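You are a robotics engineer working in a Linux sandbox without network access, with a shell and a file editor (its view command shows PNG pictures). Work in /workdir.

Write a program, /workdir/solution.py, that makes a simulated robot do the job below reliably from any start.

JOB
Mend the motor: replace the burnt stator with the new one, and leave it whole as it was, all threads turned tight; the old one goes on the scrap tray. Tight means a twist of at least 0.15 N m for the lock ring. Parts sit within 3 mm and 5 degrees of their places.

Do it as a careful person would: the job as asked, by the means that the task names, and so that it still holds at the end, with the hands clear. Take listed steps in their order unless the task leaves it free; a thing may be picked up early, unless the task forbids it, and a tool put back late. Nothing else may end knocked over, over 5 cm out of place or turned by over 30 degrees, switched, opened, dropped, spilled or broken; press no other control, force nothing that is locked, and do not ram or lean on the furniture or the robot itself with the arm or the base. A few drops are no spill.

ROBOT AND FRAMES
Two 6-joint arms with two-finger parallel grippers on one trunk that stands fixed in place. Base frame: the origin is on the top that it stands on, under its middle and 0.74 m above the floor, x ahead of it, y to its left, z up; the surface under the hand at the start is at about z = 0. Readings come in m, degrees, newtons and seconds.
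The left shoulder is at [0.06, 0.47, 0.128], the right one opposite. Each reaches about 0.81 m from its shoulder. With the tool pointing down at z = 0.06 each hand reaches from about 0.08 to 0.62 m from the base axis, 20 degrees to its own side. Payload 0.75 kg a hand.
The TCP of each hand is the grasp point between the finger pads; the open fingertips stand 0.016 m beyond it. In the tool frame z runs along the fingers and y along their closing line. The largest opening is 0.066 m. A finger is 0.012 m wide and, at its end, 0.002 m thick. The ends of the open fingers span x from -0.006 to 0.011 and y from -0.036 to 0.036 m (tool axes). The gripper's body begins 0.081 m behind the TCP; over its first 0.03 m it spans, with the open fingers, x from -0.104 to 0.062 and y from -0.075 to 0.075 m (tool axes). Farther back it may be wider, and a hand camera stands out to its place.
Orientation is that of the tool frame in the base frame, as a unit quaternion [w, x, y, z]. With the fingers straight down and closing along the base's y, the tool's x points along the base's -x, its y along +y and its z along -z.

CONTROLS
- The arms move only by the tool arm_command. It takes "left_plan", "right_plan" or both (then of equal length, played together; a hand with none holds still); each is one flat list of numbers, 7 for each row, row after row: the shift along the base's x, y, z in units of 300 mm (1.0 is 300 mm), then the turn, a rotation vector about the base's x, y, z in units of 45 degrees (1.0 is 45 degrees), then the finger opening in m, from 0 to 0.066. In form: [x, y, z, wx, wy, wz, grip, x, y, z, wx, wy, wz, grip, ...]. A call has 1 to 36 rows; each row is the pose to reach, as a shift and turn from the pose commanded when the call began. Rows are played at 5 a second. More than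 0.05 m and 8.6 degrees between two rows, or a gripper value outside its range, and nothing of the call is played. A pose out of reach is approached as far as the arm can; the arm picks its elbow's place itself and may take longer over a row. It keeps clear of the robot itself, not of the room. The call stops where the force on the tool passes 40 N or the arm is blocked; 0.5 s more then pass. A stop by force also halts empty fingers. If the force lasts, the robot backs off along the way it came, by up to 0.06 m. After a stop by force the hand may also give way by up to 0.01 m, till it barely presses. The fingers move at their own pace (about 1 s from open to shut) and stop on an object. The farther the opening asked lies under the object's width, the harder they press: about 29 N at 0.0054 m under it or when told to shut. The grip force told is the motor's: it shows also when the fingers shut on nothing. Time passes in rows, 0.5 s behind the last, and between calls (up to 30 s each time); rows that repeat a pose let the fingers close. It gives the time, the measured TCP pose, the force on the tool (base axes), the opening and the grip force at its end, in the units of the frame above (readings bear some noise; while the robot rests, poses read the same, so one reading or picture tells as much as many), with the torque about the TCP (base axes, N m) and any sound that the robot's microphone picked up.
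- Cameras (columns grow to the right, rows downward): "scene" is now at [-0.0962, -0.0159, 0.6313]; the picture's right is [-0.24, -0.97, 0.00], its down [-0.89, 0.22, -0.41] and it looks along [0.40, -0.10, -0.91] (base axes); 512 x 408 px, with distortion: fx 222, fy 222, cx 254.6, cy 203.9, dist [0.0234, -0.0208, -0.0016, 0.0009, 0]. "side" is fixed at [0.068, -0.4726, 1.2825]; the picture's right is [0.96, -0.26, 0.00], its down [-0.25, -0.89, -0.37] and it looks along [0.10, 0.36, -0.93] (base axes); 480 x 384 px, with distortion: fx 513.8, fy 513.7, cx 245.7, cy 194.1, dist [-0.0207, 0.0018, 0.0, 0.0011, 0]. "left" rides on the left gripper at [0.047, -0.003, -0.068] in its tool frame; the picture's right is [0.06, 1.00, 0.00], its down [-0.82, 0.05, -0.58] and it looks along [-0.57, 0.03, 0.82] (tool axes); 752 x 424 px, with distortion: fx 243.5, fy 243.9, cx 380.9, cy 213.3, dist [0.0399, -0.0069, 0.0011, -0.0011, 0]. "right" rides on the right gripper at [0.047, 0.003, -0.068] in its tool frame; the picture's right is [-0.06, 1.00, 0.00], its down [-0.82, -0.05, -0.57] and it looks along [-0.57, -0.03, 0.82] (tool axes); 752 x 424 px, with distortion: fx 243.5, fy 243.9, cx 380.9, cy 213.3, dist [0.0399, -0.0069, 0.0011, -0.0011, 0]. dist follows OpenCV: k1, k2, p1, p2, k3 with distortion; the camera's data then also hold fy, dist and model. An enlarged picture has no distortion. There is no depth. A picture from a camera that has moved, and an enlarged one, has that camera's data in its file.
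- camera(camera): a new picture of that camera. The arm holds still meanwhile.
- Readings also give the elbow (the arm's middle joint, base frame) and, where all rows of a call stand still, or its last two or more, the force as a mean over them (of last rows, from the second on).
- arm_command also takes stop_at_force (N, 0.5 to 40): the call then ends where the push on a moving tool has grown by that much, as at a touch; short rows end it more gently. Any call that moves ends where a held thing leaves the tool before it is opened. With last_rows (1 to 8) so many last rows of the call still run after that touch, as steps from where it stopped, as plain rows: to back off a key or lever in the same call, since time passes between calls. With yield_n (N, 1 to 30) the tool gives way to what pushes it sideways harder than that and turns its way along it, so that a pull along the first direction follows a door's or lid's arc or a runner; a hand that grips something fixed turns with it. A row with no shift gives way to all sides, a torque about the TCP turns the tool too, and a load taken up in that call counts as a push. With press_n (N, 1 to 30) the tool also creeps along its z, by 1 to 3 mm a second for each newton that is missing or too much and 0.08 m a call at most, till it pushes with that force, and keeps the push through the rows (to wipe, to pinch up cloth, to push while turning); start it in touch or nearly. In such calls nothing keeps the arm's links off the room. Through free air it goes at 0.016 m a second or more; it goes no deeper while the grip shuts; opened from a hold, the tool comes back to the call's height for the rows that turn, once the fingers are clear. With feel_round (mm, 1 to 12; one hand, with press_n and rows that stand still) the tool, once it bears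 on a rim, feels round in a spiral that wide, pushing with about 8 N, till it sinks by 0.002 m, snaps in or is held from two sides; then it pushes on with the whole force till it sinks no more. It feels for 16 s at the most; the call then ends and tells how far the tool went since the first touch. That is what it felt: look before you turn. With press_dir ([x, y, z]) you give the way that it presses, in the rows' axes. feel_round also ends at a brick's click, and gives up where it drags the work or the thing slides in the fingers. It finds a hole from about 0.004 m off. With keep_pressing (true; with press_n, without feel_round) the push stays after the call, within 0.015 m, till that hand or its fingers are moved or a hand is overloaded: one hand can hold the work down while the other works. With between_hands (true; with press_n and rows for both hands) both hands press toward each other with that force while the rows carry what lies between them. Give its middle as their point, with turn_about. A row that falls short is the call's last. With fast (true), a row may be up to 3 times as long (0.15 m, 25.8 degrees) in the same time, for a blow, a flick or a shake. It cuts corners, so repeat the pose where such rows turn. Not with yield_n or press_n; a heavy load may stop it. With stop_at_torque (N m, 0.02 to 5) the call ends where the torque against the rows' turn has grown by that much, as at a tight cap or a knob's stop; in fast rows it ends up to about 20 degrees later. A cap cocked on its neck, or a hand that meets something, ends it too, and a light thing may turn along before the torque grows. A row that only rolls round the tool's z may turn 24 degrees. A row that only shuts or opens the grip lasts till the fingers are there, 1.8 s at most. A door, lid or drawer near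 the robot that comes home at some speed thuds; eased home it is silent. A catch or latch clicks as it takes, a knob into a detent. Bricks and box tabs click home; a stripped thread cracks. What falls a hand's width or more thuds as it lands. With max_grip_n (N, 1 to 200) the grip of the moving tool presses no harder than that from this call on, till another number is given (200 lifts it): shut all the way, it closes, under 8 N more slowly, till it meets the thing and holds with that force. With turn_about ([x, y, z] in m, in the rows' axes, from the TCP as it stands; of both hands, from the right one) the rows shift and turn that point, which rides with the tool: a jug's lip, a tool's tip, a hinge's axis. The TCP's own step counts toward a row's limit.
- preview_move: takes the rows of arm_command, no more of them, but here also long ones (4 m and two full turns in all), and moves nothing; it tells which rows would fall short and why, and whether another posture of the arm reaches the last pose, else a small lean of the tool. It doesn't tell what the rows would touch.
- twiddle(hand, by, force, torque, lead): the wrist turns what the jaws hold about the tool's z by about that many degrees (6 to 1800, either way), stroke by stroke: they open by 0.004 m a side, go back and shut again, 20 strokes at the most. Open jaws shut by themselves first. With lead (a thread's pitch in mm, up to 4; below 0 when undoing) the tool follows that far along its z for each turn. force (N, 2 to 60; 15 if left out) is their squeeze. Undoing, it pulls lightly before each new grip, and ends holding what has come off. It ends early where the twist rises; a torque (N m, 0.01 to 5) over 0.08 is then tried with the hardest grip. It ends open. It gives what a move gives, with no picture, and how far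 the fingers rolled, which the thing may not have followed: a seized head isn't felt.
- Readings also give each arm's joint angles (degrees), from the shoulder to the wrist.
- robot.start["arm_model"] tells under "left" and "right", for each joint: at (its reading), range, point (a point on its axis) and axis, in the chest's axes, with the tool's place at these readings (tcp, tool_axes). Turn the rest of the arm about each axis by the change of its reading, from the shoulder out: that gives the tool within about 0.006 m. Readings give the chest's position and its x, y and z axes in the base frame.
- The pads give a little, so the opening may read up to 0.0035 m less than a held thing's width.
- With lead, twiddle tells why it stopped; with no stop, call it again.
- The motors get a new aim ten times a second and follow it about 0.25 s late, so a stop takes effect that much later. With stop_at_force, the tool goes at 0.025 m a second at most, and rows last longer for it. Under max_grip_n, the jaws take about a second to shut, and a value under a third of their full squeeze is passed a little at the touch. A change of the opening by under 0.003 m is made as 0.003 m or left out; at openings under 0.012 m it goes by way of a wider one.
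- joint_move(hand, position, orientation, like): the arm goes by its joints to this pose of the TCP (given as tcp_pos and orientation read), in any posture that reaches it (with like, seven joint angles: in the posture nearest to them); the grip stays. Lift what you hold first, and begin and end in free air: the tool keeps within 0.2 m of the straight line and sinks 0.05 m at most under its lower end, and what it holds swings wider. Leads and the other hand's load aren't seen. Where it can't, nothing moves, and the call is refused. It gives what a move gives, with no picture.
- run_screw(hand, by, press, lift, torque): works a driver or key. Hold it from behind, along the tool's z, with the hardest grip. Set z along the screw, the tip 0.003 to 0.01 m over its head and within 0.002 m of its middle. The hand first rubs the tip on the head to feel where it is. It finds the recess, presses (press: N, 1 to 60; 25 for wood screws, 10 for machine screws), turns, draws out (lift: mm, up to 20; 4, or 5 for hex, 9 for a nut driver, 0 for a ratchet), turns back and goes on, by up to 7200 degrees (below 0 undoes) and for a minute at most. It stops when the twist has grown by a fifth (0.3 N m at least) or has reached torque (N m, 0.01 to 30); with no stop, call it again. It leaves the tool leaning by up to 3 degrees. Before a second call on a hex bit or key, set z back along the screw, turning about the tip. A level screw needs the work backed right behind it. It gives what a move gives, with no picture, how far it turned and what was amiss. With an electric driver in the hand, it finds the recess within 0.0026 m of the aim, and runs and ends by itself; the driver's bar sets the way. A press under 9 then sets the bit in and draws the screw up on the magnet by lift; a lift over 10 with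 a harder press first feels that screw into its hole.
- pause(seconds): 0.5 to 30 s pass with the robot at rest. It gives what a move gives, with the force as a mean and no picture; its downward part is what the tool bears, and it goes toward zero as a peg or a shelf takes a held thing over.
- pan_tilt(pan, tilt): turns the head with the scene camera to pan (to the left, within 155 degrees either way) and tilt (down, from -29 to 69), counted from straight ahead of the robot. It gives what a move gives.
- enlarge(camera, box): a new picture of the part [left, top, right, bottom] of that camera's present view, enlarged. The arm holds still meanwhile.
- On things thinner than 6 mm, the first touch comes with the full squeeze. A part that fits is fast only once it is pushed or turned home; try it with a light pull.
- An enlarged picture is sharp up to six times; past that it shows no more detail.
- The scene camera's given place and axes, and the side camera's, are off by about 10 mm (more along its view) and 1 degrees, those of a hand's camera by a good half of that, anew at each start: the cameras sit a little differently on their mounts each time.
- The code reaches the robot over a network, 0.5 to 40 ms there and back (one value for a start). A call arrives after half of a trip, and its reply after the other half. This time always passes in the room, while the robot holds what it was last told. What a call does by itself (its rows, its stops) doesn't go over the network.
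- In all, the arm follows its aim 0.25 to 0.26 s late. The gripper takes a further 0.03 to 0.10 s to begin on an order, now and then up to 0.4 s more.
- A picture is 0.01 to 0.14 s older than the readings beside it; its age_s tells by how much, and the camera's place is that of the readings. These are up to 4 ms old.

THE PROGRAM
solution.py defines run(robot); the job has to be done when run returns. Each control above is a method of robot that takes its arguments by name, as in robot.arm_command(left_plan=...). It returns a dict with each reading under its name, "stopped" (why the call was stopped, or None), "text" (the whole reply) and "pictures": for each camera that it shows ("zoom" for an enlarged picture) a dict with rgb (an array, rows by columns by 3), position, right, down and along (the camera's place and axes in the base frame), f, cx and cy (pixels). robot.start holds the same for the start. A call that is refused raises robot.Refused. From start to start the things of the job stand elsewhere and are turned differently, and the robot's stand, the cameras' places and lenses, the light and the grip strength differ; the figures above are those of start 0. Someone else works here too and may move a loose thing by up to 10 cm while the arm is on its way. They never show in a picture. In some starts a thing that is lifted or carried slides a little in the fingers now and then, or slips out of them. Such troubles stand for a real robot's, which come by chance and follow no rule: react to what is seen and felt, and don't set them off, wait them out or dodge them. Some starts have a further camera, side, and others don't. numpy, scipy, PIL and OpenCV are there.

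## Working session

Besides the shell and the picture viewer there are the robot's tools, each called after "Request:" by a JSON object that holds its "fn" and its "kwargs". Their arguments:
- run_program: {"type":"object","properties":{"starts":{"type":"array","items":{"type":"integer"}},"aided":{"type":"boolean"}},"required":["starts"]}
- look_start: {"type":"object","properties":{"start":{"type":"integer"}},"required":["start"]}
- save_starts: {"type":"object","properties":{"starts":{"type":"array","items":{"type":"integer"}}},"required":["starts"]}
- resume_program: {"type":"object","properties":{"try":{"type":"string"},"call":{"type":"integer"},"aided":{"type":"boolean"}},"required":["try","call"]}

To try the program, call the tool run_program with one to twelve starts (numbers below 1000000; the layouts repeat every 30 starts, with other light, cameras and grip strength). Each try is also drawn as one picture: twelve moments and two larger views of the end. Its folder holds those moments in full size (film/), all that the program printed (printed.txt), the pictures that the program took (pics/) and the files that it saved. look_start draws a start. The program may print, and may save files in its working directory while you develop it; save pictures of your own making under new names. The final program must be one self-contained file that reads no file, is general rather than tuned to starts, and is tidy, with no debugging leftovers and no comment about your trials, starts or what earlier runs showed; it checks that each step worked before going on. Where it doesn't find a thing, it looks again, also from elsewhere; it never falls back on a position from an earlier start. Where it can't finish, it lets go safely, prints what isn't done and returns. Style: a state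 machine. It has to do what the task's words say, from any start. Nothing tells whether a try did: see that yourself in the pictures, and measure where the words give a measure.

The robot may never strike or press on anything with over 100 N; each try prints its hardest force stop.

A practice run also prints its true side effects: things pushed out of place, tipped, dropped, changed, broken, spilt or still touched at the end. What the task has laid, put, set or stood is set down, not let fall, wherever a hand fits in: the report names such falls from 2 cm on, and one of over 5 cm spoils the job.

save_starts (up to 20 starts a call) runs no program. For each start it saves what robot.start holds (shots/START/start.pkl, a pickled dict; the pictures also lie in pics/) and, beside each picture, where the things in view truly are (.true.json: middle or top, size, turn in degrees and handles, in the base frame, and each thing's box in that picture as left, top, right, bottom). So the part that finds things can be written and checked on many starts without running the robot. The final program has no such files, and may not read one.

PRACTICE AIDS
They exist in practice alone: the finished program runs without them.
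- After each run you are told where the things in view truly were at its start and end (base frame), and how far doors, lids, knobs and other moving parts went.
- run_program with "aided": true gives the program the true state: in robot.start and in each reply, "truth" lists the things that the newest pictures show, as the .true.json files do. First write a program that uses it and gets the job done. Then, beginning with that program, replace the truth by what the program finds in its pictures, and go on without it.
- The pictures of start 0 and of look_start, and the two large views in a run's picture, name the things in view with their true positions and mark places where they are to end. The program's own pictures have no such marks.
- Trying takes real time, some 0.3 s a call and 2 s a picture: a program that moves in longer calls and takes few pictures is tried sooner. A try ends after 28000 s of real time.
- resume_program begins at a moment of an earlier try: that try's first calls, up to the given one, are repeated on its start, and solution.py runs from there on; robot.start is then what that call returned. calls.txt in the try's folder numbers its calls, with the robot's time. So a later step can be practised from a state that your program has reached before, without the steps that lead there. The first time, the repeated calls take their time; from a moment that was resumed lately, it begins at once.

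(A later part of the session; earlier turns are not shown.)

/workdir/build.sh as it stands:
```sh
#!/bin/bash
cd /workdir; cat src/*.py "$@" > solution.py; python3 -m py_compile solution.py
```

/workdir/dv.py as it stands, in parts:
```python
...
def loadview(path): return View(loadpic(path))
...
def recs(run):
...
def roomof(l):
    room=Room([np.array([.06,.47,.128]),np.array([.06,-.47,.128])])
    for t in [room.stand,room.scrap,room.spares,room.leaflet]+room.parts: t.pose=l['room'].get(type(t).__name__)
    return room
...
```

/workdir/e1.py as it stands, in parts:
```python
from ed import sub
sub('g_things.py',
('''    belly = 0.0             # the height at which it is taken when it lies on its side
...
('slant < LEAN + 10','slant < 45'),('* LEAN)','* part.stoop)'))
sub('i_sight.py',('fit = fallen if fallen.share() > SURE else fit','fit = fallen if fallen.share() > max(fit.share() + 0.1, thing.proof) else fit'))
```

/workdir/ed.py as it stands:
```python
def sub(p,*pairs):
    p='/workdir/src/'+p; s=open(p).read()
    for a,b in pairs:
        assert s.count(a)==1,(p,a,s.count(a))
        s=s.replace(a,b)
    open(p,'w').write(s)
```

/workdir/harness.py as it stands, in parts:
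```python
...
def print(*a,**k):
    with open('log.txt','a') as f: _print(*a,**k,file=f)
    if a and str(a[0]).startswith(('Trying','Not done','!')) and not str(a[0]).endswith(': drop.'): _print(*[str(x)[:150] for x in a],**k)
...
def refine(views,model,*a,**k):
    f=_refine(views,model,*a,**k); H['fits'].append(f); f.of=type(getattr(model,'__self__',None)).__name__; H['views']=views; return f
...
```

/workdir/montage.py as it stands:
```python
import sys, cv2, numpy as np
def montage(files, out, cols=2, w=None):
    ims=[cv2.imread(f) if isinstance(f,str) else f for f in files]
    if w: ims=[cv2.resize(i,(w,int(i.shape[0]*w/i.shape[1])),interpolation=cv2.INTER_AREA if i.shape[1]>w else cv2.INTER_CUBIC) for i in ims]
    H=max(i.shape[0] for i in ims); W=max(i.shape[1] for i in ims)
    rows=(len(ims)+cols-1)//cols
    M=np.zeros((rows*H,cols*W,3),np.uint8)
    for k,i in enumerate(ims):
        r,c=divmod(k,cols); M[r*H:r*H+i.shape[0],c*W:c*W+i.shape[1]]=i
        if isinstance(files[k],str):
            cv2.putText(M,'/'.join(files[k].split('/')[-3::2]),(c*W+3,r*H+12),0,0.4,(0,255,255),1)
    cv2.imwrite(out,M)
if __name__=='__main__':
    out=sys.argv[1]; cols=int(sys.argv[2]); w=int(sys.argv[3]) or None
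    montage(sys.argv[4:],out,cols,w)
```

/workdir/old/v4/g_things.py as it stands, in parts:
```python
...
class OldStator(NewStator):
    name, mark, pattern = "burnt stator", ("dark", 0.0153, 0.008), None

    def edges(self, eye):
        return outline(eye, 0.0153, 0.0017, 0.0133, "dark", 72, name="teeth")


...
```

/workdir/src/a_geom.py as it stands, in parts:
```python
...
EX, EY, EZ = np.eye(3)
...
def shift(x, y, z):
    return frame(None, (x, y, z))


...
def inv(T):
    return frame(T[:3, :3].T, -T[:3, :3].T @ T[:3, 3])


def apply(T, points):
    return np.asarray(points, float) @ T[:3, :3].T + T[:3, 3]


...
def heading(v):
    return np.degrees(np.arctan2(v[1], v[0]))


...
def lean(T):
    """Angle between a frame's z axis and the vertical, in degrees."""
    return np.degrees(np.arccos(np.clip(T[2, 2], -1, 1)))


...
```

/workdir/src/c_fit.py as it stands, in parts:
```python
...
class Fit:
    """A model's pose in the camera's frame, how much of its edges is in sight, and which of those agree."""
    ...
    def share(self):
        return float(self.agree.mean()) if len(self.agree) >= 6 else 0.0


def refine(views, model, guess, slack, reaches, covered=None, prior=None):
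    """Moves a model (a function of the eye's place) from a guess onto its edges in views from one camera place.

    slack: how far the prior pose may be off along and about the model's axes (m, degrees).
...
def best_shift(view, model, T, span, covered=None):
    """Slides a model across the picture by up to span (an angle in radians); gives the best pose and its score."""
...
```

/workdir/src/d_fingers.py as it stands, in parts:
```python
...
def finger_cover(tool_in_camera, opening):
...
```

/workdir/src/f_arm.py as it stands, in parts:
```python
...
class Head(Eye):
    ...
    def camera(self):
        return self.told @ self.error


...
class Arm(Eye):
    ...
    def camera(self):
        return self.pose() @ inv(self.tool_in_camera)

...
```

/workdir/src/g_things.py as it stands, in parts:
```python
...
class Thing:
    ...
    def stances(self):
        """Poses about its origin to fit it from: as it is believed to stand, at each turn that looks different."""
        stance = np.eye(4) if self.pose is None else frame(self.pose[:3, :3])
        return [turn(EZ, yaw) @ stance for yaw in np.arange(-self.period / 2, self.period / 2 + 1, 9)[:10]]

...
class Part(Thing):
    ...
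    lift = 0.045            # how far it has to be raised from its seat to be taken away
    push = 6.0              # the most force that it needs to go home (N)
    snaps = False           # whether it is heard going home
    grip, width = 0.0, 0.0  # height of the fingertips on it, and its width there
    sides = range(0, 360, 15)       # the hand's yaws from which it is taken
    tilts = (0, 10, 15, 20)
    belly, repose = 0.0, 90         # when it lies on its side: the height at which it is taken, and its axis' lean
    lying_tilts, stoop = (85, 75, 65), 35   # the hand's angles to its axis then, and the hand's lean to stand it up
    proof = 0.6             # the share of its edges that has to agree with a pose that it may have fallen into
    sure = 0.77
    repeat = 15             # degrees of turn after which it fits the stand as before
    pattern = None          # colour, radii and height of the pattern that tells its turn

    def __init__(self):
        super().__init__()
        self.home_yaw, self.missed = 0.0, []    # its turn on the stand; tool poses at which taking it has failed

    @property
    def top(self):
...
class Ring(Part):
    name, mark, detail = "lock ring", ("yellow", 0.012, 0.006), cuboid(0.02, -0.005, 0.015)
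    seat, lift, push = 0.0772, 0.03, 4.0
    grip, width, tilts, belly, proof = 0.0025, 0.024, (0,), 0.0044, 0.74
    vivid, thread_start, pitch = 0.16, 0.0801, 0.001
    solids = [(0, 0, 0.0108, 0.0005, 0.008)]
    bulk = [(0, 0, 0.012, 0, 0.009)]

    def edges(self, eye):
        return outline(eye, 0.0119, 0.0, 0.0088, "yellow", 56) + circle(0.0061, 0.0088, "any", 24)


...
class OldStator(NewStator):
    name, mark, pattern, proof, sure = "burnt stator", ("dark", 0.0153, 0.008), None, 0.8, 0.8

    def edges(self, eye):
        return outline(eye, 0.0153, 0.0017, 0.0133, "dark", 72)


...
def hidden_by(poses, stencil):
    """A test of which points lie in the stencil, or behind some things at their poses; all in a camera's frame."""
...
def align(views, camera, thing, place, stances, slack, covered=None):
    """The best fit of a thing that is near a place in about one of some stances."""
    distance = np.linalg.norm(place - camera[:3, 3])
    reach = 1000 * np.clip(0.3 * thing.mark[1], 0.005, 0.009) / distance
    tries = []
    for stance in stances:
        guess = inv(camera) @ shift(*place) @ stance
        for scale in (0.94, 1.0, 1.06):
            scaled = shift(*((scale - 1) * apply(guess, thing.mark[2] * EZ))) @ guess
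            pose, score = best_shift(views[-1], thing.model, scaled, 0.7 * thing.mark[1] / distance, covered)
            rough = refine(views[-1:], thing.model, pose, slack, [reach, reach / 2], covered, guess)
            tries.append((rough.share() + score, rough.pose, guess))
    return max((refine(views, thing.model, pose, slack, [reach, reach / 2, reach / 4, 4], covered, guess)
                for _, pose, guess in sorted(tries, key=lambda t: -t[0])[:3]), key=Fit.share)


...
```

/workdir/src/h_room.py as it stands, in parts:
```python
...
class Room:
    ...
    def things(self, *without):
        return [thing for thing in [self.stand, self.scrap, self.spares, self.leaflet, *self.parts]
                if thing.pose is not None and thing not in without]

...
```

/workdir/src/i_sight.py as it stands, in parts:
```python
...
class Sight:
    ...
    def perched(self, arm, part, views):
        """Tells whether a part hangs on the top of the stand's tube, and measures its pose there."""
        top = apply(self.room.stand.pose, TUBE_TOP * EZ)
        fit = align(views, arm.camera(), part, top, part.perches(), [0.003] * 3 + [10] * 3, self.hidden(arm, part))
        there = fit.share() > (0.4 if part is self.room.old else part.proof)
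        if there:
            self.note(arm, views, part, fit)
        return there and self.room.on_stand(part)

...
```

View /workdir/v/a.png

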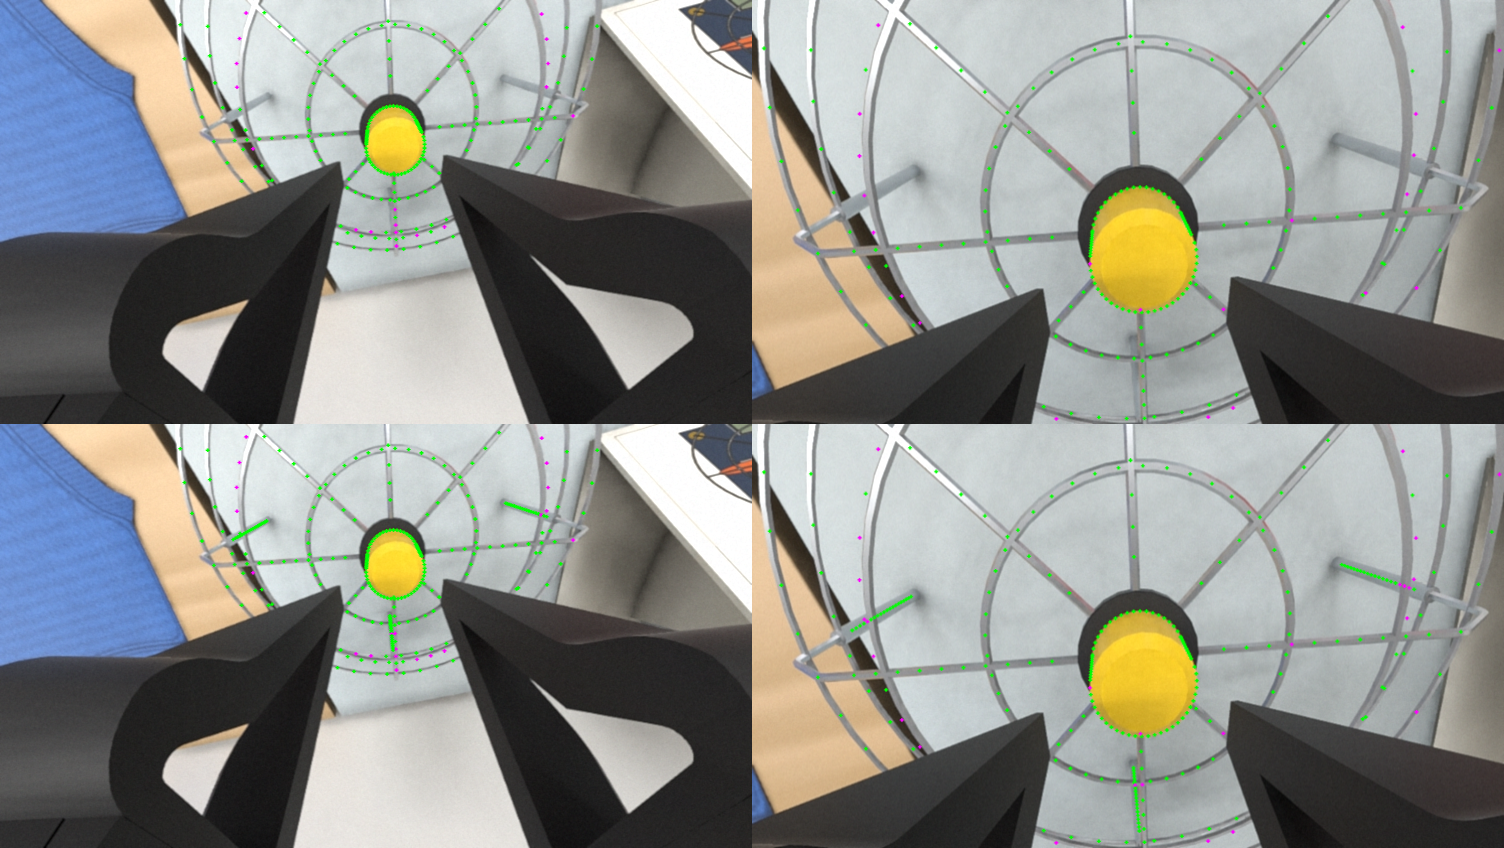

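```bash
cd /workdir && cat > t_x.py <<'EOF'
from dv import *
run='runs/077_start6036'
L=recs(run)
l=[l for l in L if l['call']==640][-1]
room=roomof(l); part=room.guard; views=[loadview(f) for f in l['files']]
cam=l['cam']
poses={o:inv(cam)@o.pose for o in room.things(part) if o.solids}
hid=hidden_by(poses,finger_cover(l['tic'],l['opening']))
print(l['pre'])
pre=l['pre']
if abs(pre[2,2]-1)>.01: pre=cam@pre
part.pose=pre
guess=inv(cam)@part.pose; slack=[0.01, 0.01, 0.005, 1, 1, 5]
fit=refine(views,part.model,guess,slack,[20,12,8,5,4],hid)
print(fit.share(),fit.shown,heading((cam@fit.pose)[:3,0]),(cam@fit.pose)[:3,3],lean(cam@fit.pose))
fit=refine(views,part.model,guess,slack,[8,5,4],hid)
print(fit.share(),fit.shown,heading((cam@fit.pose)[:3,0]),(cam@fit.pose)[:3,3],lean(cam@fit.pose))
thing=part; place=part.place; camera=cam; covered=hid
distance = np.linalg.norm(place - camera[:3, 3])
reach = 1000 * np.clip(0.3 * thing.mark[1], 0.005, 0.009) / distance
for stance in part.stances():
    guess = inv(camera) @ shift(*place) @ stance
    for scale in (0.94, 1.0, 1.06):
        scaled = shift(*((scale - 1) * apply(guess, thing.mark[2] * EZ))) @ guess
        pose, score = best_shift(views[-1], thing.model, scaled, 0.7 * thing.mark[1] / distance, covered)
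        rough = refine(views[-1:], thing.model, pose, slack, [reach, reach / 2], covered, guess)
        print('%.0f %.2f share %.2f shown %.2f score %.2f yaw %.1f'%(heading(stance[:3,0]),scale,rough.share(),rough.shown,score,heading((cam@rough.pose)[:3,0])))
EOF
python3 t_x.py
```

```text
[[ 0.5386  0.8426  0.      0.3749]
 [-0.8426  0.5386  0.     -0.5392]
 [ 0.      0.      1.     -0.0012]
 [ 0.      0.      0.      1.    ]]
0.5376532399299475 0.6976190476190476 -57.21045372470781 [ 0.3749 -0.5385 -0.0017] 0.3039002194053826
0.5343915343915344 0.6928571428571428 -57.203279485714845 [ 0.3749 -0.5383 -0.0014] 0.3939163270371414
-102 0.94 share 0.84 shown 0.49 score 0.08 yaw -102.3
-102 1.00 share 0.88 shown 0.51 score 0.09 yaw -102.4
-102 1.06 share 0.44 shown 0.53 score 0.07 yaw -101.9
-93 0.94 share 0.31 shown 0.51 score 0.07 yaw -93.8
-93 1.00 share 0.63 shown 0.54 score 0.09 yaw -94.1
-93 1.06 share 0.30 shown 0.57 score 0.06 yaw -93.8
-84 0.94 share 0.31 shown 0.66 score 0.06 yaw -85.1
-84 1.00 share 0.55 shown 0.67 score 0.07 yaw -84.6
-84 1.06 share 0.26 shown 0.69 score 0.05 yaw -85.2
-75 0.94 share 0.25 shown 0.65 score 0.06 yaw -75.2
-75 1.00 share 0.41 shown 0.67 score 0.07 yaw -75.1
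-75 1.06 share 0.25 shown 0.69 score 0.05 yaw -75.4
-66 0.94 share 0.26 shown 0.63 score 0.06 yaw -66.7
-66 1.00 share 0.44 shown 0.66 score 0.07 yaw -65.9
-66 1.06 share 0.28 shown 0.68 score 0.05 yaw -66.4
-57 0.94 share 0.48 shown 0.64 score 0.06 yaw -57.1
-57 1.00 share 0.87 shown 0.66 score 0.07 yaw -57.4
-57 1.06 share 0.46 shown 0.68 score 0.05 yaw -56.9
-48 0.94 share 0.26 shown 0.64 score 0.06 yaw -47.9
-48 1.00 share 0.43 shown 0.67 score 0.07 yaw -48.0
-48 1.06 share 0.27 shown 0.68 score 0.05 yaw -47.9
-39 0.94 share 0.28 shown 0.65 score 0.06 yaw -39.0
-39 1.00 share 0.44 shown 0.66 score 0.07 yaw -38.9
-39 1.06 share 0.26 shown 0.69 score 0.05 yaw -39.5
-30 0.94 share 0.31 shown 0.60 score 0.06 yaw -29.7
-30 1.00 share 0.48 shown 0.63 score 0.07 yaw -28.8
-30 1.06 share 0.31 shown 0.66 score 0.05 yaw -29.1
-21 0.94 share 0.32 shown 0.51 score 0.07 yaw -21.3
-21 1.00 share 0.65 shown 0.53 score 0.09 yaw -19.9
-21 1.06 share 0.34 shown 0.54 score 0.06 yaw -19.0
```

```bash
cd /workdir && cp -r src old/v10b && cat > t_e.py <<'EOF'
from ed import sub
sub('c_fit.py',("""        return float(self.agree.mean()) if len(self.agree) >= 6 else 0.0
""","""        return float(self.agree.mean()) if len(self.agree) >= 6 else 0.0

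    def merit(self):
        \"\"\"The share, counting for less if the pose puts many of the model's edges out of sight.\"\"\"
        return self.share() * np.sqrt(self.shown)
"""))
sub('g_things.py',("tries.append((rough.share() + score, rough.pose, guess))","tries.append((rough.merit() + score, rough.pose, guess))"),
("key=lambda t: -t[0])[:3]), key=Fit.share)","key=lambda t: -t[0])[:3]), key=Fit.merit)"),
("""has to agree with a pose that it may have fallen into
""","""has to agree with a pose that it may have fallen into
    perch_proof = 0.6       # the same for a pose in which it hangs on the tube's top
"""),
("    grip, width, tilts, belly, proof = 0.0025, 0.024, (0,), 0.0044, 0.74\n    vivid, thread_start, pitch = 0.16, 0.0801, 0.001\n",
 "    grip, width, tilts, belly = 0.0025, 0.024, (0,), 0.0044\n    vivid, proof, perch_proof = 0.16, 0.74, 0.85\n    thread_start, pitch = 0.0801, 0.001\n"),
("""    name, mark, pattern, proof, sure = "burnt stator", ("dark", 0.0153, 0.008), None, 0.8, 0.8
""","""    name, mark, pattern = "burnt stator", ("dark", 0.0153, 0.008), None
    sure, proof, perch_proof = 0.8, 0.8, 0.38
"""))
sub('i_sight.py',("there = fit.share() > (0.4 if part is self.room.old else part.proof)","there = fit.share() > part.perch_proof"))
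EOF
python3 t_e.py; diff -r old/v10b src; cat > t_x.py <<'EOF'
from dv import *
import sys
def old_align(views, camera, thing, place, stances, slack, covered=None):
    distance = np.linalg.norm(place - camera[:3, 3])
    reach = 1000 * np.clip(0.3 * thing.mark[1], 0.005, 0.009) / distance
    tries = []
    for stance in stances:
        guess = inv(camera) @ shift(*place) @ stance
        for scale in (0.94, 1.0, 1.06):
            scaled = shift(*((scale - 1) * apply(guess, thing.mark[2] * EZ))) @ guess
            pose, score = best_shift(views[-1], thing.model, scaled, 0.7 * thing.mark[1] / distance, covered)
            rough = refine(views[-1:], thing.model, pose, slack, [reach, reach / 2], covered, guess)
            tries.append((rough.share() + score, rough.pose, guess))
    return max((refine(views, thing.model, pose, slack, [reach, reach / 2, reach / 4, 4], covered, guess)
                for _, pose, guess in sorted(tries, key=lambda t: -t[0])[:3]), key=Fit.share)
n=0
for run in sorted(glob.glob('runs/077*'))[int(sys.argv[1])::2]:
  for l in recs(run):
    if l['tag'] not in('locate','search') or l['pose'] is None or l.get('tic') is None: continue
    room=roomof(l); part=[t for t in room.things() if type(t).__name__==l['thing']][0]; views=[loadview(f) for f in l['files']]
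    cam=l['cam']
    poses={o:inv(cam)@o.pose for o in room.things(part) if o.solids}
    hid=hidden_by(poses,finger_cover(l['tic'],l['opening']))
    P=part.pose.copy()
    if l['tag']=='locate': part.pose=l['pre']
    slack=[0.01, 0.01, 0.005, 1, 1, 5]
    out=[]
    for f in (old_align,align):
        fit=f(views,cam,part,part.place,part.stances(),slack,hid); T=cam@fit.pose
        dy=(heading(T[:3,0])-heading(P[:3,0])+45)%90-45 if part.period else 0
        out.append((fit.share(),fit.shown,np.linalg.norm((T-P)[:3,3])*1000,dy))
    n+=1
    if abs(out[0][0]-out[1][0])>.02 or abs(out[0][2]-out[1][2])>.7 or abs(out[0][3]-out[1][3])>2 or abs(out[1][3])>3:
        print(run,l['call'],l['tag'],l['thing'],np.round(out,2).tolist(),flush=True)
print(n)
EOF
(timeout 560 python3 t_x.py 0 > o1.txt 2>&1 & timeout 560 python3 t_x.py 1 > o2.txt 2>&1; wait); cat o1.txt o2.txt
```

```text
diff -r old/v10b/c_fit.py src/c_fit.py
160a161,164
>     def merit(self):
>         """The share, counting for less if the pose puts many of the model's edges out of sight."""
>         return self.share() * np.sqrt(self.shown)
> 
diff -r old/v10b/g_things.py src/g_things.py
138a139
>     perch_proof = 0.6       # the same for a pose in which it hangs on the tube's top
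247,248c248,250
<     grip, width, tilts, belly, proof = 0.0025, 0.024, (0,), 0.0044, 0.74
<     vivid, thread_start, pitch = 0.16, 0.0801, 0.001
---
>     grip, width, tilts, belly = 0.0025, 0.024, (0,), 0.0044
>     vivid, proof, perch_proof = 0.16, 0.74, 0.85
>     thread_start, pitch = 0.0801, 0.001
271c273,274
<     name, mark, pattern, proof, sure = "burnt stator", ("dark", 0.0153, 0.008), None, 0.8, 0.8
---
>     name, mark, pattern = "burnt stator", ("dark", 0.0153, 0.008), None
>     sure, proof, perch_proof = 0.8, 0.8, 0.38
323c326
<             tries.append((rough.share() + score, rough.pose, guess))
---
>             tries.append((rough.merit() + score, rough.pose, guess))
325c328
<                 for _, pose, guess in sorted(tries, key=lambda t: -t[0])[:3]), key=Fit.share)
---
>                 for _, pose, guess in sorted(tries, key=lambda t: -t[0])[:3]), key=Fit.merit)
diff -r old/v10b/i_sight.py src/i_sight.py
98c98
<         there = fit.share() > (0.4 if part is self.room.old else part.proof)
---
>         there = fit.share() > part.perch_proof
runs/077_start6030 207 search ScrapTray [[0.93, 0.66, 0.54, -0.01], [0.92, 0.69, 3.76, -0.01]]
runs/077_start6036 32 locate Guard [[0.91, 0.54, 0.06, 44.99], [0.91, 0.64, 0.39, -0.01]]
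runs/077_start6036 60 locate Guard [[0.92, 0.56, 0.1, -45.0], [0.92, 0.71, 0.01, 0.0]]
runs/077_start6036 640 locate Guard [[0.9, 0.55, 0.0, 0.0], [0.9, 0.7, 0.01, 44.99]]
183
173
```

```bash
cd /workdir && cat src/a_geom.py src/b_view.py src/d_fingers.py src/e_kin.py
```

```text
"""Mends the motor on the thrust stand: the burnt stator goes on the scrap tray, the new one into its place.

Things are found by fitting models of their edges to pictures. The arms' readings are too coarse to assemble by, so a
hand is measured against the stand with its own camera whenever it works there. The state machine is the class Job.
"""

import enum
import itertools
import typing

import cv2
import numpy as np
from scipy import ndimage
from scipy.spatial.transform import Rotation

MM = 0.001
EX, EY, EZ = np.eye(3)


# ---------------------------------------------------------------- geometry

def rot(vector):
    return Rotation.from_rotvec(vector).as_matrix()


def rotvec(matrix):
    return Rotation.from_matrix(matrix[:3, :3]).as_rotvec()


def frame(rotation=None, origin=(0, 0, 0)):
    T = np.eye(4)
    if rotation is not None:
        T[:3, :3] = rotation
    T[:3, 3] = origin
    return T


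def shift(x, y, z):
    return frame(None, (x, y, z))


def turn(axis, degrees):
    return frame(rot(np.asarray(axis, float) * np.radians(degrees)))


def inv(T):
    return frame(T[:3, :3].T, -T[:3, :3].T @ T[:3, 3])


def apply(T, points):
    return np.asarray(points, float) @ T[:3, :3].T + T[:3, 3]


def difference(a, b):
    """Shift and turn, in the base frame's axes, that take pose b to pose a."""
    return np.concatenate([a[:3, 3] - b[:3, 3], rotvec(a[:3, :3] @ b[:3, :3].T)])


def unit(v):
    return v / (np.linalg.norm(v, axis=-1, keepdims=True) + 1e-12)


def heading(v):
    return np.degrees(np.arctan2(v[1], v[0]))


def toward(degrees):
    return np.array([np.cos(np.radians(degrees)), np.sin(np.radians(degrees)), 0.0])


def wrap(degrees, period=360.0):
    return (degrees + period / 2) % period - period / 2


def lean(T):
    """Angle between a frame's z axis and the vertical, in degrees."""
    return np.degrees(np.arccos(np.clip(T[2, 2], -1, 1)))


def best(choices):
    """Of tuples that begin with a cost, the cheapest."""
    return min(choices, key=lambda choice: choice[0])


# ---------------------------------------------------------------- pictures

class View:
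    """A picture with its lens, its camera's nominal place, and colour maps."""

    def __init__(self, picture):
        self.rgb = np.asarray(picture["rgb"], np.float32)[..., :3]
        self.height, self.width = self.rgb.shape[:2]
        self.focal = np.array([picture["f"], picture.get("fy", picture["f"])], float)
        self.centre = np.array([picture["cx"], picture["cy"]], float)
        self.dist = np.array(picture.get("dist", np.zeros(5)), float)
        axes = np.array([picture["right"], picture["down"], picture["along"]], float).T
        u, _, vt = np.linalg.svd(axes)
        self.pose = frame(u @ vt, picture["position"])
        self.maps = {}

    def project(self, points):
        """Pixels of points given in the camera's frame."""
        points = np.asarray(points, float)
        depth = np.maximum(points[..., 2], 1e-3)
        x, y = np.clip(points[..., 0] / depth, -2.2, 2.2), np.clip(points[..., 1] / depth, -2.2, 2.2)
        k1, k2, p1, p2, k3 = self.dist
        r2 = x * x + y * y
        s2 = np.minimum(r2, 3.5)
        gain = 1 + s2 * (k1 + s2 * (k2 + s2 * k3))
        xd = x * gain + 2 * p1 * x * y + p2 * (r2 + 2 * x * x)
        yd = y * gain + p1 * (r2 + 2 * y * y) + 2 * p2 * x * y
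        return np.stack([xd, yd], -1) * self.focal + self.centre

    def rays(self, pixels):
        """Directions, in the camera's frame and of depth 1, through pixels."""
        pixels = np.asarray(pixels, float)
        ray = np.concatenate([(pixels - self.centre) / self.focal, np.ones(pixels.shape[:-1] + (1,))], -1)
        for _ in range(6):
            ray[..., :2] += (pixels - self.project(ray)) / self.focal
        return ray

    def inside(self, pixels, margin=2.0):
        return ((pixels[..., 0] > margin) & (pixels[..., 0] < self.width - 1 - margin)
                & (pixels[..., 1] > margin) & (pixels[..., 1] < self.height - 1 - margin))

    def map(self, name):
        """How strongly each pixel has a colour, roughly independent of brightness."""
        if name not in self.maps:
            r, g, b = np.moveaxis(cv2.GaussianBlur(self.rgb, (0, 0), 0.7), -1, 0)
            level = (r + g + b) / 3 + 25
            self.maps[name] = {
                "any": lambda: 2 * np.sqrt(np.stack([r, g, b], -1) / 255 + 0.02),
                "yellow": lambda: (np.minimum(r, 1.3 * g) - b) / level,
                "blue": lambda: (b - r) / level - 0.5 * np.sqrt(level / 255),
                "teal": lambda: (np.minimum(g, 1.25 * b) - r) / level,
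                "green": lambda: (g - r) / level,
                "orange": lambda: np.clip(np.minimum(r - g, 1.5 * (g - b)) / level, 0, 0.5),
                "copper": lambda: np.sqrt(r / 60),
                "coil": lambda: (np.minimum(np.maximum(r, g), 1.5 * g) - b) / level,
                "red": lambda: (r - 1.5 * g) / level,
                "dark": lambda: -np.sqrt(np.maximum(np.maximum(r, g), b) / 255) * 1.5,
            }[name]().astype(np.float32)
        return self.maps[name]

    def sample(self, image, pixels):
        flat = np.asarray(pixels, np.float32).reshape(-1, 2)
        rows = np.resize(flat, (len(flat) // 1024 + 1, 1024, 2))
        out = cv2.remap(image, rows, None, cv2.INTER_LINEAR, borderMode=cv2.BORDER_REPLICATE)
        return out.reshape(-1, *image.shape[2:])[:len(flat)].reshape(pixels.shape[:-1] + image.shape[2:])


class Stencil:
    """Directions in which a camera's view is blocked. Called with points of its frame, it tells which lie there."""

    SCALE, SIZE = 400, 1600

    def __init__(self):
        self.canvas = np.zeros((self.SIZE, self.SIZE), np.uint8)

    def spots(self, points):
        slopes = points[..., :2] / np.maximum(points[..., 2:], 1e-3)
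        return np.round(slopes * self.SCALE + self.SIZE / 2).astype(np.int32)

    def fill(self, corners):
        cv2.fillPoly(self.canvas, [self.spots(corners)], 1)

    def stroke(self, points, radius):
            if min(a[2], b[2]) > 0.01:
                width = int(2 * self.SCALE * radius / min(a[2], b[2])) + 4
                cv2.line(self.canvas, self.spots(a).tolist(), self.spots(b).tolist(), 1, width)

    def __call__(self, points):
        index = np.clip(self.spots(points), 0, self.SIZE - 1)
        return self.canvas[index[..., 1], index[..., 0]] > 0

# ---------------------------------------------------------------- the fingers (tool frame)

TIP = np.array([0.0025, 0.0, 0.016])
FINGER_BACK = np.array([0.171, 0.403, -0.899])
FINGER_FAR = np.array([-0.337, 0.093, -0.937])


def finger_corners(opening, side):
    flip = np.array([1, side, 1])
    inner = TIP + (0.005, side * opening / 2, 0)
    return inner + (0, side * 0.0016, 0), inner, inner - 0.01 * EX, FINGER_BACK * flip, FINGER_FAR * flip


def finger_edges(opening):
    edges = Edges()
    for side in (-1, 1):
        outer, inner, far, back, down = finger_corners(opening, side)
        edges += line(outer + 0.001 * back, outer + 0.016 * back, -side * EY, "dark", 14)
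        edges += line(inner, far, side * EY, "dark", 14)
        edges += line(far + 0.001 * down, far + 0.03 * down, side * EY, "dark", 14)
    return edges


def finger_cover(tool_in_camera, opening):
    stencil = Stencil()
    for side in (-1, 1):
        outer, inner, far, back, down = finger_corners(opening - 0.0008, side)
        outer, inner, bulge = outer + 0.0005 * EZ, inner + 0.0005 * EZ, outer + 0.036 * back + 0.002 * EX
        stencil.fill(apply(tool_in_camera, [inner, outer, bulge, bulge + side * 0.2 * EY,
                                            far + 0.08 * down + side * 0.3 * EY, far + 0.08 * down, far]))
    return stencil


def find_fingers(views, guess, opening):
    """The tool's frame in its camera's frame."""
    def model(eye):
        return finger_edges(opening)

    tries = [best_shift(views[0], model, shift(0, 0, depth * MM) @ guess, 0.2) for depth in range(-21, 22, 7)]
    fits = [refine(views, model, pose, [0.02] * 3 + [0.4] * 3, [25, 12, 6, 4], prior=guess)
            for pose, _ in sorted(tries, key=lambda t: -t[1])[:3]]
    return max(fits, key=Fit.share)


# ---------------------------------------------------------------- an arm's kinematics

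WRIST = np.array([0.0, 0.0, -0.2])
SWING = 76.0    # degrees that the first joint may turn either way before the arm would meet the robot's body
STRETCH = 41.0  # the elbow's least angle, at which the arm is as stretched as it will go


class Chain:
    """The six turning joints of an arm, in the base frame; angles in radians."""

    JOINTS = [0, 1, 3, 4, 5, 6]

    def __init__(self, model, chest):
        def rows(key):
            return np.array(model[key], float)[self.JOINTS]

        self.home, self.range = np.radians(rows("at")), np.radians(rows("range"))
        self.range[0], self.range[2, 0] = np.radians([-SWING, SWING]), np.radians(STRETCH)
        self.points, self.axes = apply(chest, rows("point")), unit(rows("axis")) @ chest[:3, :3].T
        u, _, vt = np.linalg.svd(np.array(model["tool_axes"], float).T)
        self.tool = chest @ frame(u @ vt, model["tcp"])
        self.shoulder = self.points[1]
        self.length = np.linalg.norm(np.diff(self.points[[1, 2, 4]], axis=0), axis=1).sum()

    def forward(self, joints):
        """The tool's pose, and its shift and turn for a unit turn of each joint."""
        T, points, axes = np.eye(4), np.zeros((6, 3)), np.zeros((6, 3))
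        for i, R in enumerate(rot(self.axes * (joints - self.home)[:, None])):
            points[i], axes[i] = apply(T, self.points[i]), T[:3, :3] @ self.axes[i]
            T = T @ frame(R, self.points[i] - R @ self.points[i])
        T = T @ self.tool
        return T, np.vstack([np.cross(axes, T[:3, 3] - points).T, axes.T])

    def pose(self, joints):
        return self.forward(joints)[0]

    def solve(self, target, joints, limits):
        """Joint angles near the given ones, and within limits, that reach a pose or come nearest to it."""
        joints, scale, tried = np.clip(joints, *limits.T), np.array([1, 1, 1, 0.2, 0.2, 0.2]), []
        for _ in range(60):
            T, J = self.forward(joints)
            miss, J = difference(target, T) * scale, J * scale[:, None]
            tried.append((np.linalg.norm(miss), joints))
            if np.linalg.norm(miss) < 1e-6:
                break
            J = J * np.where(J.T @ miss > 0, joints < limits[:, 1], joints > limits[:, 0])
            step = np.linalg.solve(J.T @ J + (1e-6 + 0.02 * np.linalg.norm(miss) ** 1.5) * np.eye(6), J.T @ miss)
            joints = np.clip(joints + step / max(1, np.abs(step).max() / 0.4), *limits.T)
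        return best(tried)[1]
```

```bash
cd /workdir && cat src/f_arm.py
```

```text
# ---------------------------------------------------------------- an arm with its hand and camera

OPEN = 0.066
DOWN = frame(np.diag([-1.0, 1.0, -1.0]))
SLACK = np.radians([0.27, 0.47, 0.37, 0.13, 0.09, 0.16])    # how far a joint's aim leads before it moves
DROOP = np.radians([0.0, 0.0, 0.0, 0.0, -1.3, 0.0])         # how far, besides, it lies off for the hand's weight


class Trouble(Exception):
    """A step didn't work; the message tells what was seen or felt."""


class Eye:
    """A camera of the robot."""

    def __init__(self, robot, name):
        self.robot, self.name = robot, name

    def look(self):
        return View(self.robot.camera(camera=self.name)["pictures"][self.name])

    def closer(self, view, points):
        """The picture and, if it shows more, an enlargement round some points of the camera's frame."""
        pixels, size = view.project(points), np.array([view.width, view.height], float)
        low, high = np.clip([pixels.min(0), pixels.max(0)], 0, size)
        share = max((1.1 * (high - low) / size).max(), 1 / 6)
        if share > 0.7:
            return [view]
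        corner = np.clip((low + high - share * size) / 2, 0, (1 - share) * size)
        box = [int(round(pixel)) for pixel in (*corner, *(corner + share * size))]
        return [view, View(self.robot.enlarge(camera=self.name, box=box)["pictures"]["zoom"])]

    def cover(self):
        return Stencil()


class Head(Eye):
    def __init__(self, robot):
        super().__init__(robot, "scene")
        self.told, self.error = np.eye(4), np.eye(4)

    def look(self):
        view = super().look()
        self.told = view.pose
        return view

    def camera(self):
        return self.told @ self.error


def hand_pose(place, yaw, tilt=0.0):
    """Fingertips' middle at a place, the camera looking toward yaw, the fingers leaning that way by tilt."""
    return shift(*place) @ turn(EZ, yaw) @ turn(EY, -tilt) @ DOWN @ shift(*-TIP)


def yaw_of(tool):
    return heading(tool[:3, 1]) - 90


def raised(T, height):
    return shift(0, 0, height) @ T


class Arm(Eye):
    """Keeps an estimate of where the hand truly is, and moves it through the joints' friction."""

    def __init__(self, robot, name):
        super().__init__(robot, name)
        start = robot.start
        self.chain = Chain(start["arm_model"][name], frame(np.array(start["chest axes"]).T, start["chest position"]))
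        self.offsets, self.bias, self.anchored = np.zeros(6), np.eye(4), False
        self.held, self.hold, self.span, self.snapped = None, np.eye(4), 0.0, False
        self.read(start)
        self.aim, self.before, self.slack, self.grip = self.joints, self.joints, np.zeros(6), OPEN
        self.tool_in_camera = inv(View(start["pictures"][name]).pose) @ self.chain.pose(self.joints)

    def read(self, reply):
        w, x, y, z = reply[self.name + "_orientation"]
        told = frame(Rotation.from_quat([x, y, z, w]).as_matrix(), reply[self.name + "_tcp_pos"])
        joints = np.radians(reply[self.name + "_joint angles"])[Chain.JOINTS]
        T, J = self.chain.forward(joints)
        weight = np.array([5, 5, 5, 0.5, 0.5, 0.5])
        self.joints = joints + np.linalg.lstsq(np.vstack([J * weight[:, None], np.eye(6)]),
                                               np.r_[difference(told, T) * weight, np.zeros(6)], rcond=None)[0]
        self.opening = reply[self.name + "_grip_width"]
        self.force = np.array(reply[self.name + "_ft_force"])
        self.torque = np.array(reply[self.name + "_torque"])
        self.snapped |= any(sound in str(reply.get("heard")) for sound in ("snap", "click"))
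        self.carry()
        return reply

    def carry(self):
        if self.held:
            self.held.pose = self.pose() @ self.hold

    def pose(self, joints=None):
        return self.bias @ self.chain.pose((self.joints if joints is None else joints) + self.offsets)

    def tip(self):
        return apply(self.pose(), TIP)

    def camera(self):
        return self.pose() @ inv(self.tool_in_camera)

    def bearing(self, tool):
        return heading(apply(tool, WRIST) - self.chain.shoulder)

    def roll(self, tool):
        """The hand's yaw, counted from the way that the arm points."""
        return wrap(yaw_of(tool) - self.bearing(tool))

    def reach(self, tool):
        """How far (m) a pose is within the arm's reach; below zero if it is beyond."""
        wrist = apply(inv(self.bias) @ tool, WRIST) - self.chain.shoulder
        flat, swing = np.hypot(*wrist[:2]), heading(wrist) - np.degrees(self.offsets[0]) * self.chain.axes[0, 2]
        span = np.linalg.norm(wrist)
        pitch = np.arctan2(wrist[2], flat) - np.arccos(min(span / self.chain.length, 1))
        bend = np.degrees(np.arccos(tool[:3, 2] @ (np.cos(pitch) * toward(heading(wrist)) + np.sin(pitch) * EZ)))
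        return min(self.chain.length - 0.021 - span, flat - 0.22, flat * np.radians(SWING - abs(swing)),
                   0.004 * (122 - bend), 0.002 * (168 - abs(self.roll(tool)) - lean(tool @ DOWN)))

    def anchor(self, true_pose):
        """Takes over a measured pose of the tool, and explains what it can by offsets of the joints."""
        spread = np.radians([1.0, 1.0, 1.0, 2.0, 2.0, 4.0])
        noise = np.r_[0.008, 0.008, 0.003, np.radians([0.2, 0.2, 1.0])]
        for _ in range(3):
            T, J = self.chain.forward(self.joints + self.offsets)
            A = np.vstack([J / noise[:, None], np.diag(1 / spread)])
            self.offsets = self.offsets + np.linalg.lstsq(
                A, np.r_[difference(true_pose, T) / noise, -self.offsets / spread], rcond=None)[0]
        self.bias, self.anchored = true_pose @ inv(self.chain.pose(self.joints + self.offsets)), True
        self.carry()

    def solve(self, poses):
        """Joint angles for poses that follow one another."""
        way, limits = [self.joints + self.offsets], self.chain.range + self.offsets[:, None]
        for pose in poses:
            way.append(self.chain.solve(inv(self.bias) @ pose, way[-1], limits))
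        return [joints - self.offsets for joints in way[1:]]

    def between(self, start, end, shares):
        """Poses on the way from one to another, with the wrist rolling the way round that its range allows."""
        yaws = [self.bearing(T) + self.roll(T) for T in (start, end)]
        leans = [rotvec(turn(EZ, -yaw) @ T @ inv(DOWN)) for yaw, T in zip(yaws, (start, end))]
        return [shift(*((1 - s) * start[:3, 3] + s * end[:3, 3])) @ turn(EZ, (1 - s) * yaws[0] + s * yaws[1])
                @ frame(rot((1 - s) * leans[0] + s * leans[1])) @ DOWN for s in shares]

    def line(self, start, end, step=0.03):
        angle = abs(self.roll(end) - self.roll(start)) + abs(self.bearing(end) - self.bearing(start))
        angle = max(angle, np.degrees(np.linalg.norm(difference(end, start)[3:])))
        count = int(np.ceil(max(np.linalg.norm(end[:3, 3] - start[:3, 3]) / step, angle / 7, 1e-3)))
        return self.between(start, end, np.arange(1, count + 1) / count)

    def play(self, way, onward=False):
        """Sends joint angles as rows, each led by what is left of the joint's dead band. Any stop is trouble.

        The rows start from where the joints are, or onward from where they were last sent, as in contact.
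        """
        if not onward:
            stuck = np.clip(1 - np.sign(self.slack) * (self.joints - self.before) / np.radians(0.15), 0, 1)
            self.slack = np.clip(self.slack + stuck * (self.aim - self.joints), -SLACK, SLACK)
            self.aim = self.before = self.joints
        origin, rows = self.chain.pose(self.aim + self.slack + DROOP), []
        for joints in way:
            step = joints - self.aim
            wanted = np.clip(step / np.radians(0.06), -1, 1) * SLACK
            taken = np.where((wanted - self.slack) * step > 0, wanted - self.slack, 0) * (abs(step) > np.radians(0.02))
            self.aim, self.slack = joints, self.slack + taken
            move = difference(self.chain.pose(self.aim + self.slack + DROOP), origin)
            rows += [*(move[:3] / 0.3), *(np.degrees(move[3:]) / 45), self.grip]
        reply = self.read(self.robot.arm_command(**{self.name + "_plan": [float(x) for x in rows]}))
        short = np.linalg.norm(self.miss(self.pose(self.aim))[:3]) > 0.02
        if reply["stopped"] or short and any("out of reach" in key for key in reply):
            self.aim, self.slack = self.joints, np.zeros(6)
            raise Trouble(f"the {self.name} arm was stopped: {reply['stopped'] or 'the pose is out of its reach'}")

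    def follow(self, poses):
        """Goes through poses and comes to rest."""
        way = self.solve(poses)
        way += way[-1:]
        for count, rows in enumerate(np.array_split(way, int(np.ceil(len(way) / 30)))):
            self.play(rows, onward=count > 0)

    def move(self, target, step=0.03):
        self.follow(self.line(self.pose(), target, step))

    def miss(self, target, point=TIP):
        now = self.pose()
        return np.r_[apply(target, point) - apply(now, point), difference(target, now)[3:]]

    def jacobian(self, point):
        T, J = self.chain.forward(self.joints + self.offsets)
        J[:3] += np.cross(J[3:].T, T[:3, :3] @ point).T
        return J

    def settle(self, target, point=TIP, within=0.0007, degrees=0.8, height=0.0012, tries=6):
        """Brings a point that rides with the tool to its target; the wrist trims what the big joints can't."""
        weight = 1 / np.r_[within, within, height, [np.radians(degrees)] * 3]
        for _ in range(tries):
            miss = self.miss(target, point) * weight
            if max(np.linalg.norm(part) for part in np.split(miss, [2, 3])) < 1:
                return True
            J = self.jacobian(point)
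            A, choices = J * weight[:, None], []
            for still in range(8):
                free = np.array([not still & 1, not still & 2, not still & 4, True, True, True])
                step = np.zeros(6)
                step[free] = np.linalg.solve(A[:, free].T @ A[:, free] + 2e3 * np.eye(free.sum()), A[:, free].T @ miss)
                step = np.clip(self.joints + step, *self.chain.range.T) - self.joints
                choices.append((np.sum((A @ step - miss) ** 2) + 0.25 * free.sum(), step))
            step = best(choices)[1]
            size = max(np.linalg.norm(J[:3] @ step) / 0.025, np.linalg.norm(J[3:] @ step) / np.radians(5), 1)
            self.play([self.joints + step / size] * 3)
        return False

    def steer(self, target, point, drop):
        """One short step: the arm sinks by drop while the wrist brings a point over its target."""
        step = self.solve([raised(self.pose(), -drop)])[0] - self.joints
        weight = 1 / np.r_[0.0003, 0.0003, np.radians(1)]
        A, miss = self.jacobian(point)[[0, 1, 5], 3:] * weight[:, None], self.miss(target, point)[[0, 1, 5]] * weight
        step[3:] += 0.7 * np.linalg.solve(A.T @ A + 2e3 * np.eye(3), A.T @ miss)
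        self.play([self.joints + step] * 2)

    def relax(self):
        """Takes back what the arm was sent beyond where it has got to, so that it stops pushing."""
        self.play([(self.aim + self.joints) / 2] + [self.joints] * 2, onward=True)

        self.grip = opening
        self.play([self.aim] * 2, onward=True)

    def feel(self, way, force, distance):
        """Goes up (way 1) or down (-1) in short steps till it is held back by a force or hears a snap. Tells if so.

        In a firm push the wrist gives way to sideways forces, so that the push stays straight.
        """
        start, free, was, self.snapped = self.pose(), None, self.tip()[2], False
        for step in range(1, int(distance / 0.002) + 1):
            self.play(self.solve([raised(start, 0.002 * way * step)]), onward=step > 1)
            against, height = -way * self.force[2], self.tip()[2]
            behind_aim = way * (self.pose(self.aim) - self.pose())[2, 3]
            if self.snapped or against > 35:
                return True
            if free is None or way * (height - was) > 0.0012:
                free = against if free is None else min(against, free + 1.0)
            elif against - free > force or behind_aim > 0.003 + force / 700:
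                return True
            elif against - free > 6:
                wrist = shift(*apply(start, WRIST))
                start = wrist @ frame(rot(0.003 * np.cross(self.force, EZ))) @ inv(wrist) @ start
            was = height
        return False

    def holds(self):
        """Whether the fingers are as far apart as what they were shut on is wide."""
        return self.span - 0.004 < self.opening < self.span + 0.002

    def cover(self):
        return finger_cover(self.tool_in_camera, self.opening)
```

```bash
cd /workdir && cp -r src old/v11 && ./build.sh && cp solution.py old/final_v11.py && md5sum solution.py && wc -l solution.py && awk 'length>120' solution.py | wc -l && grep -n "truth\|open(\|print(\|pickle\|imwrite" solution.py
```

```text
7f5e83e868d8b042bbb0c9e7f48e43c9  solution.py
2068 solution.py
0
1953:            print(f"Trying to {self.state.value}: {trouble}.")
1965:        print("Not done: " + "; ".join(step.value for step in STEPS[STEPS.index(self.step):]) + ".")
```

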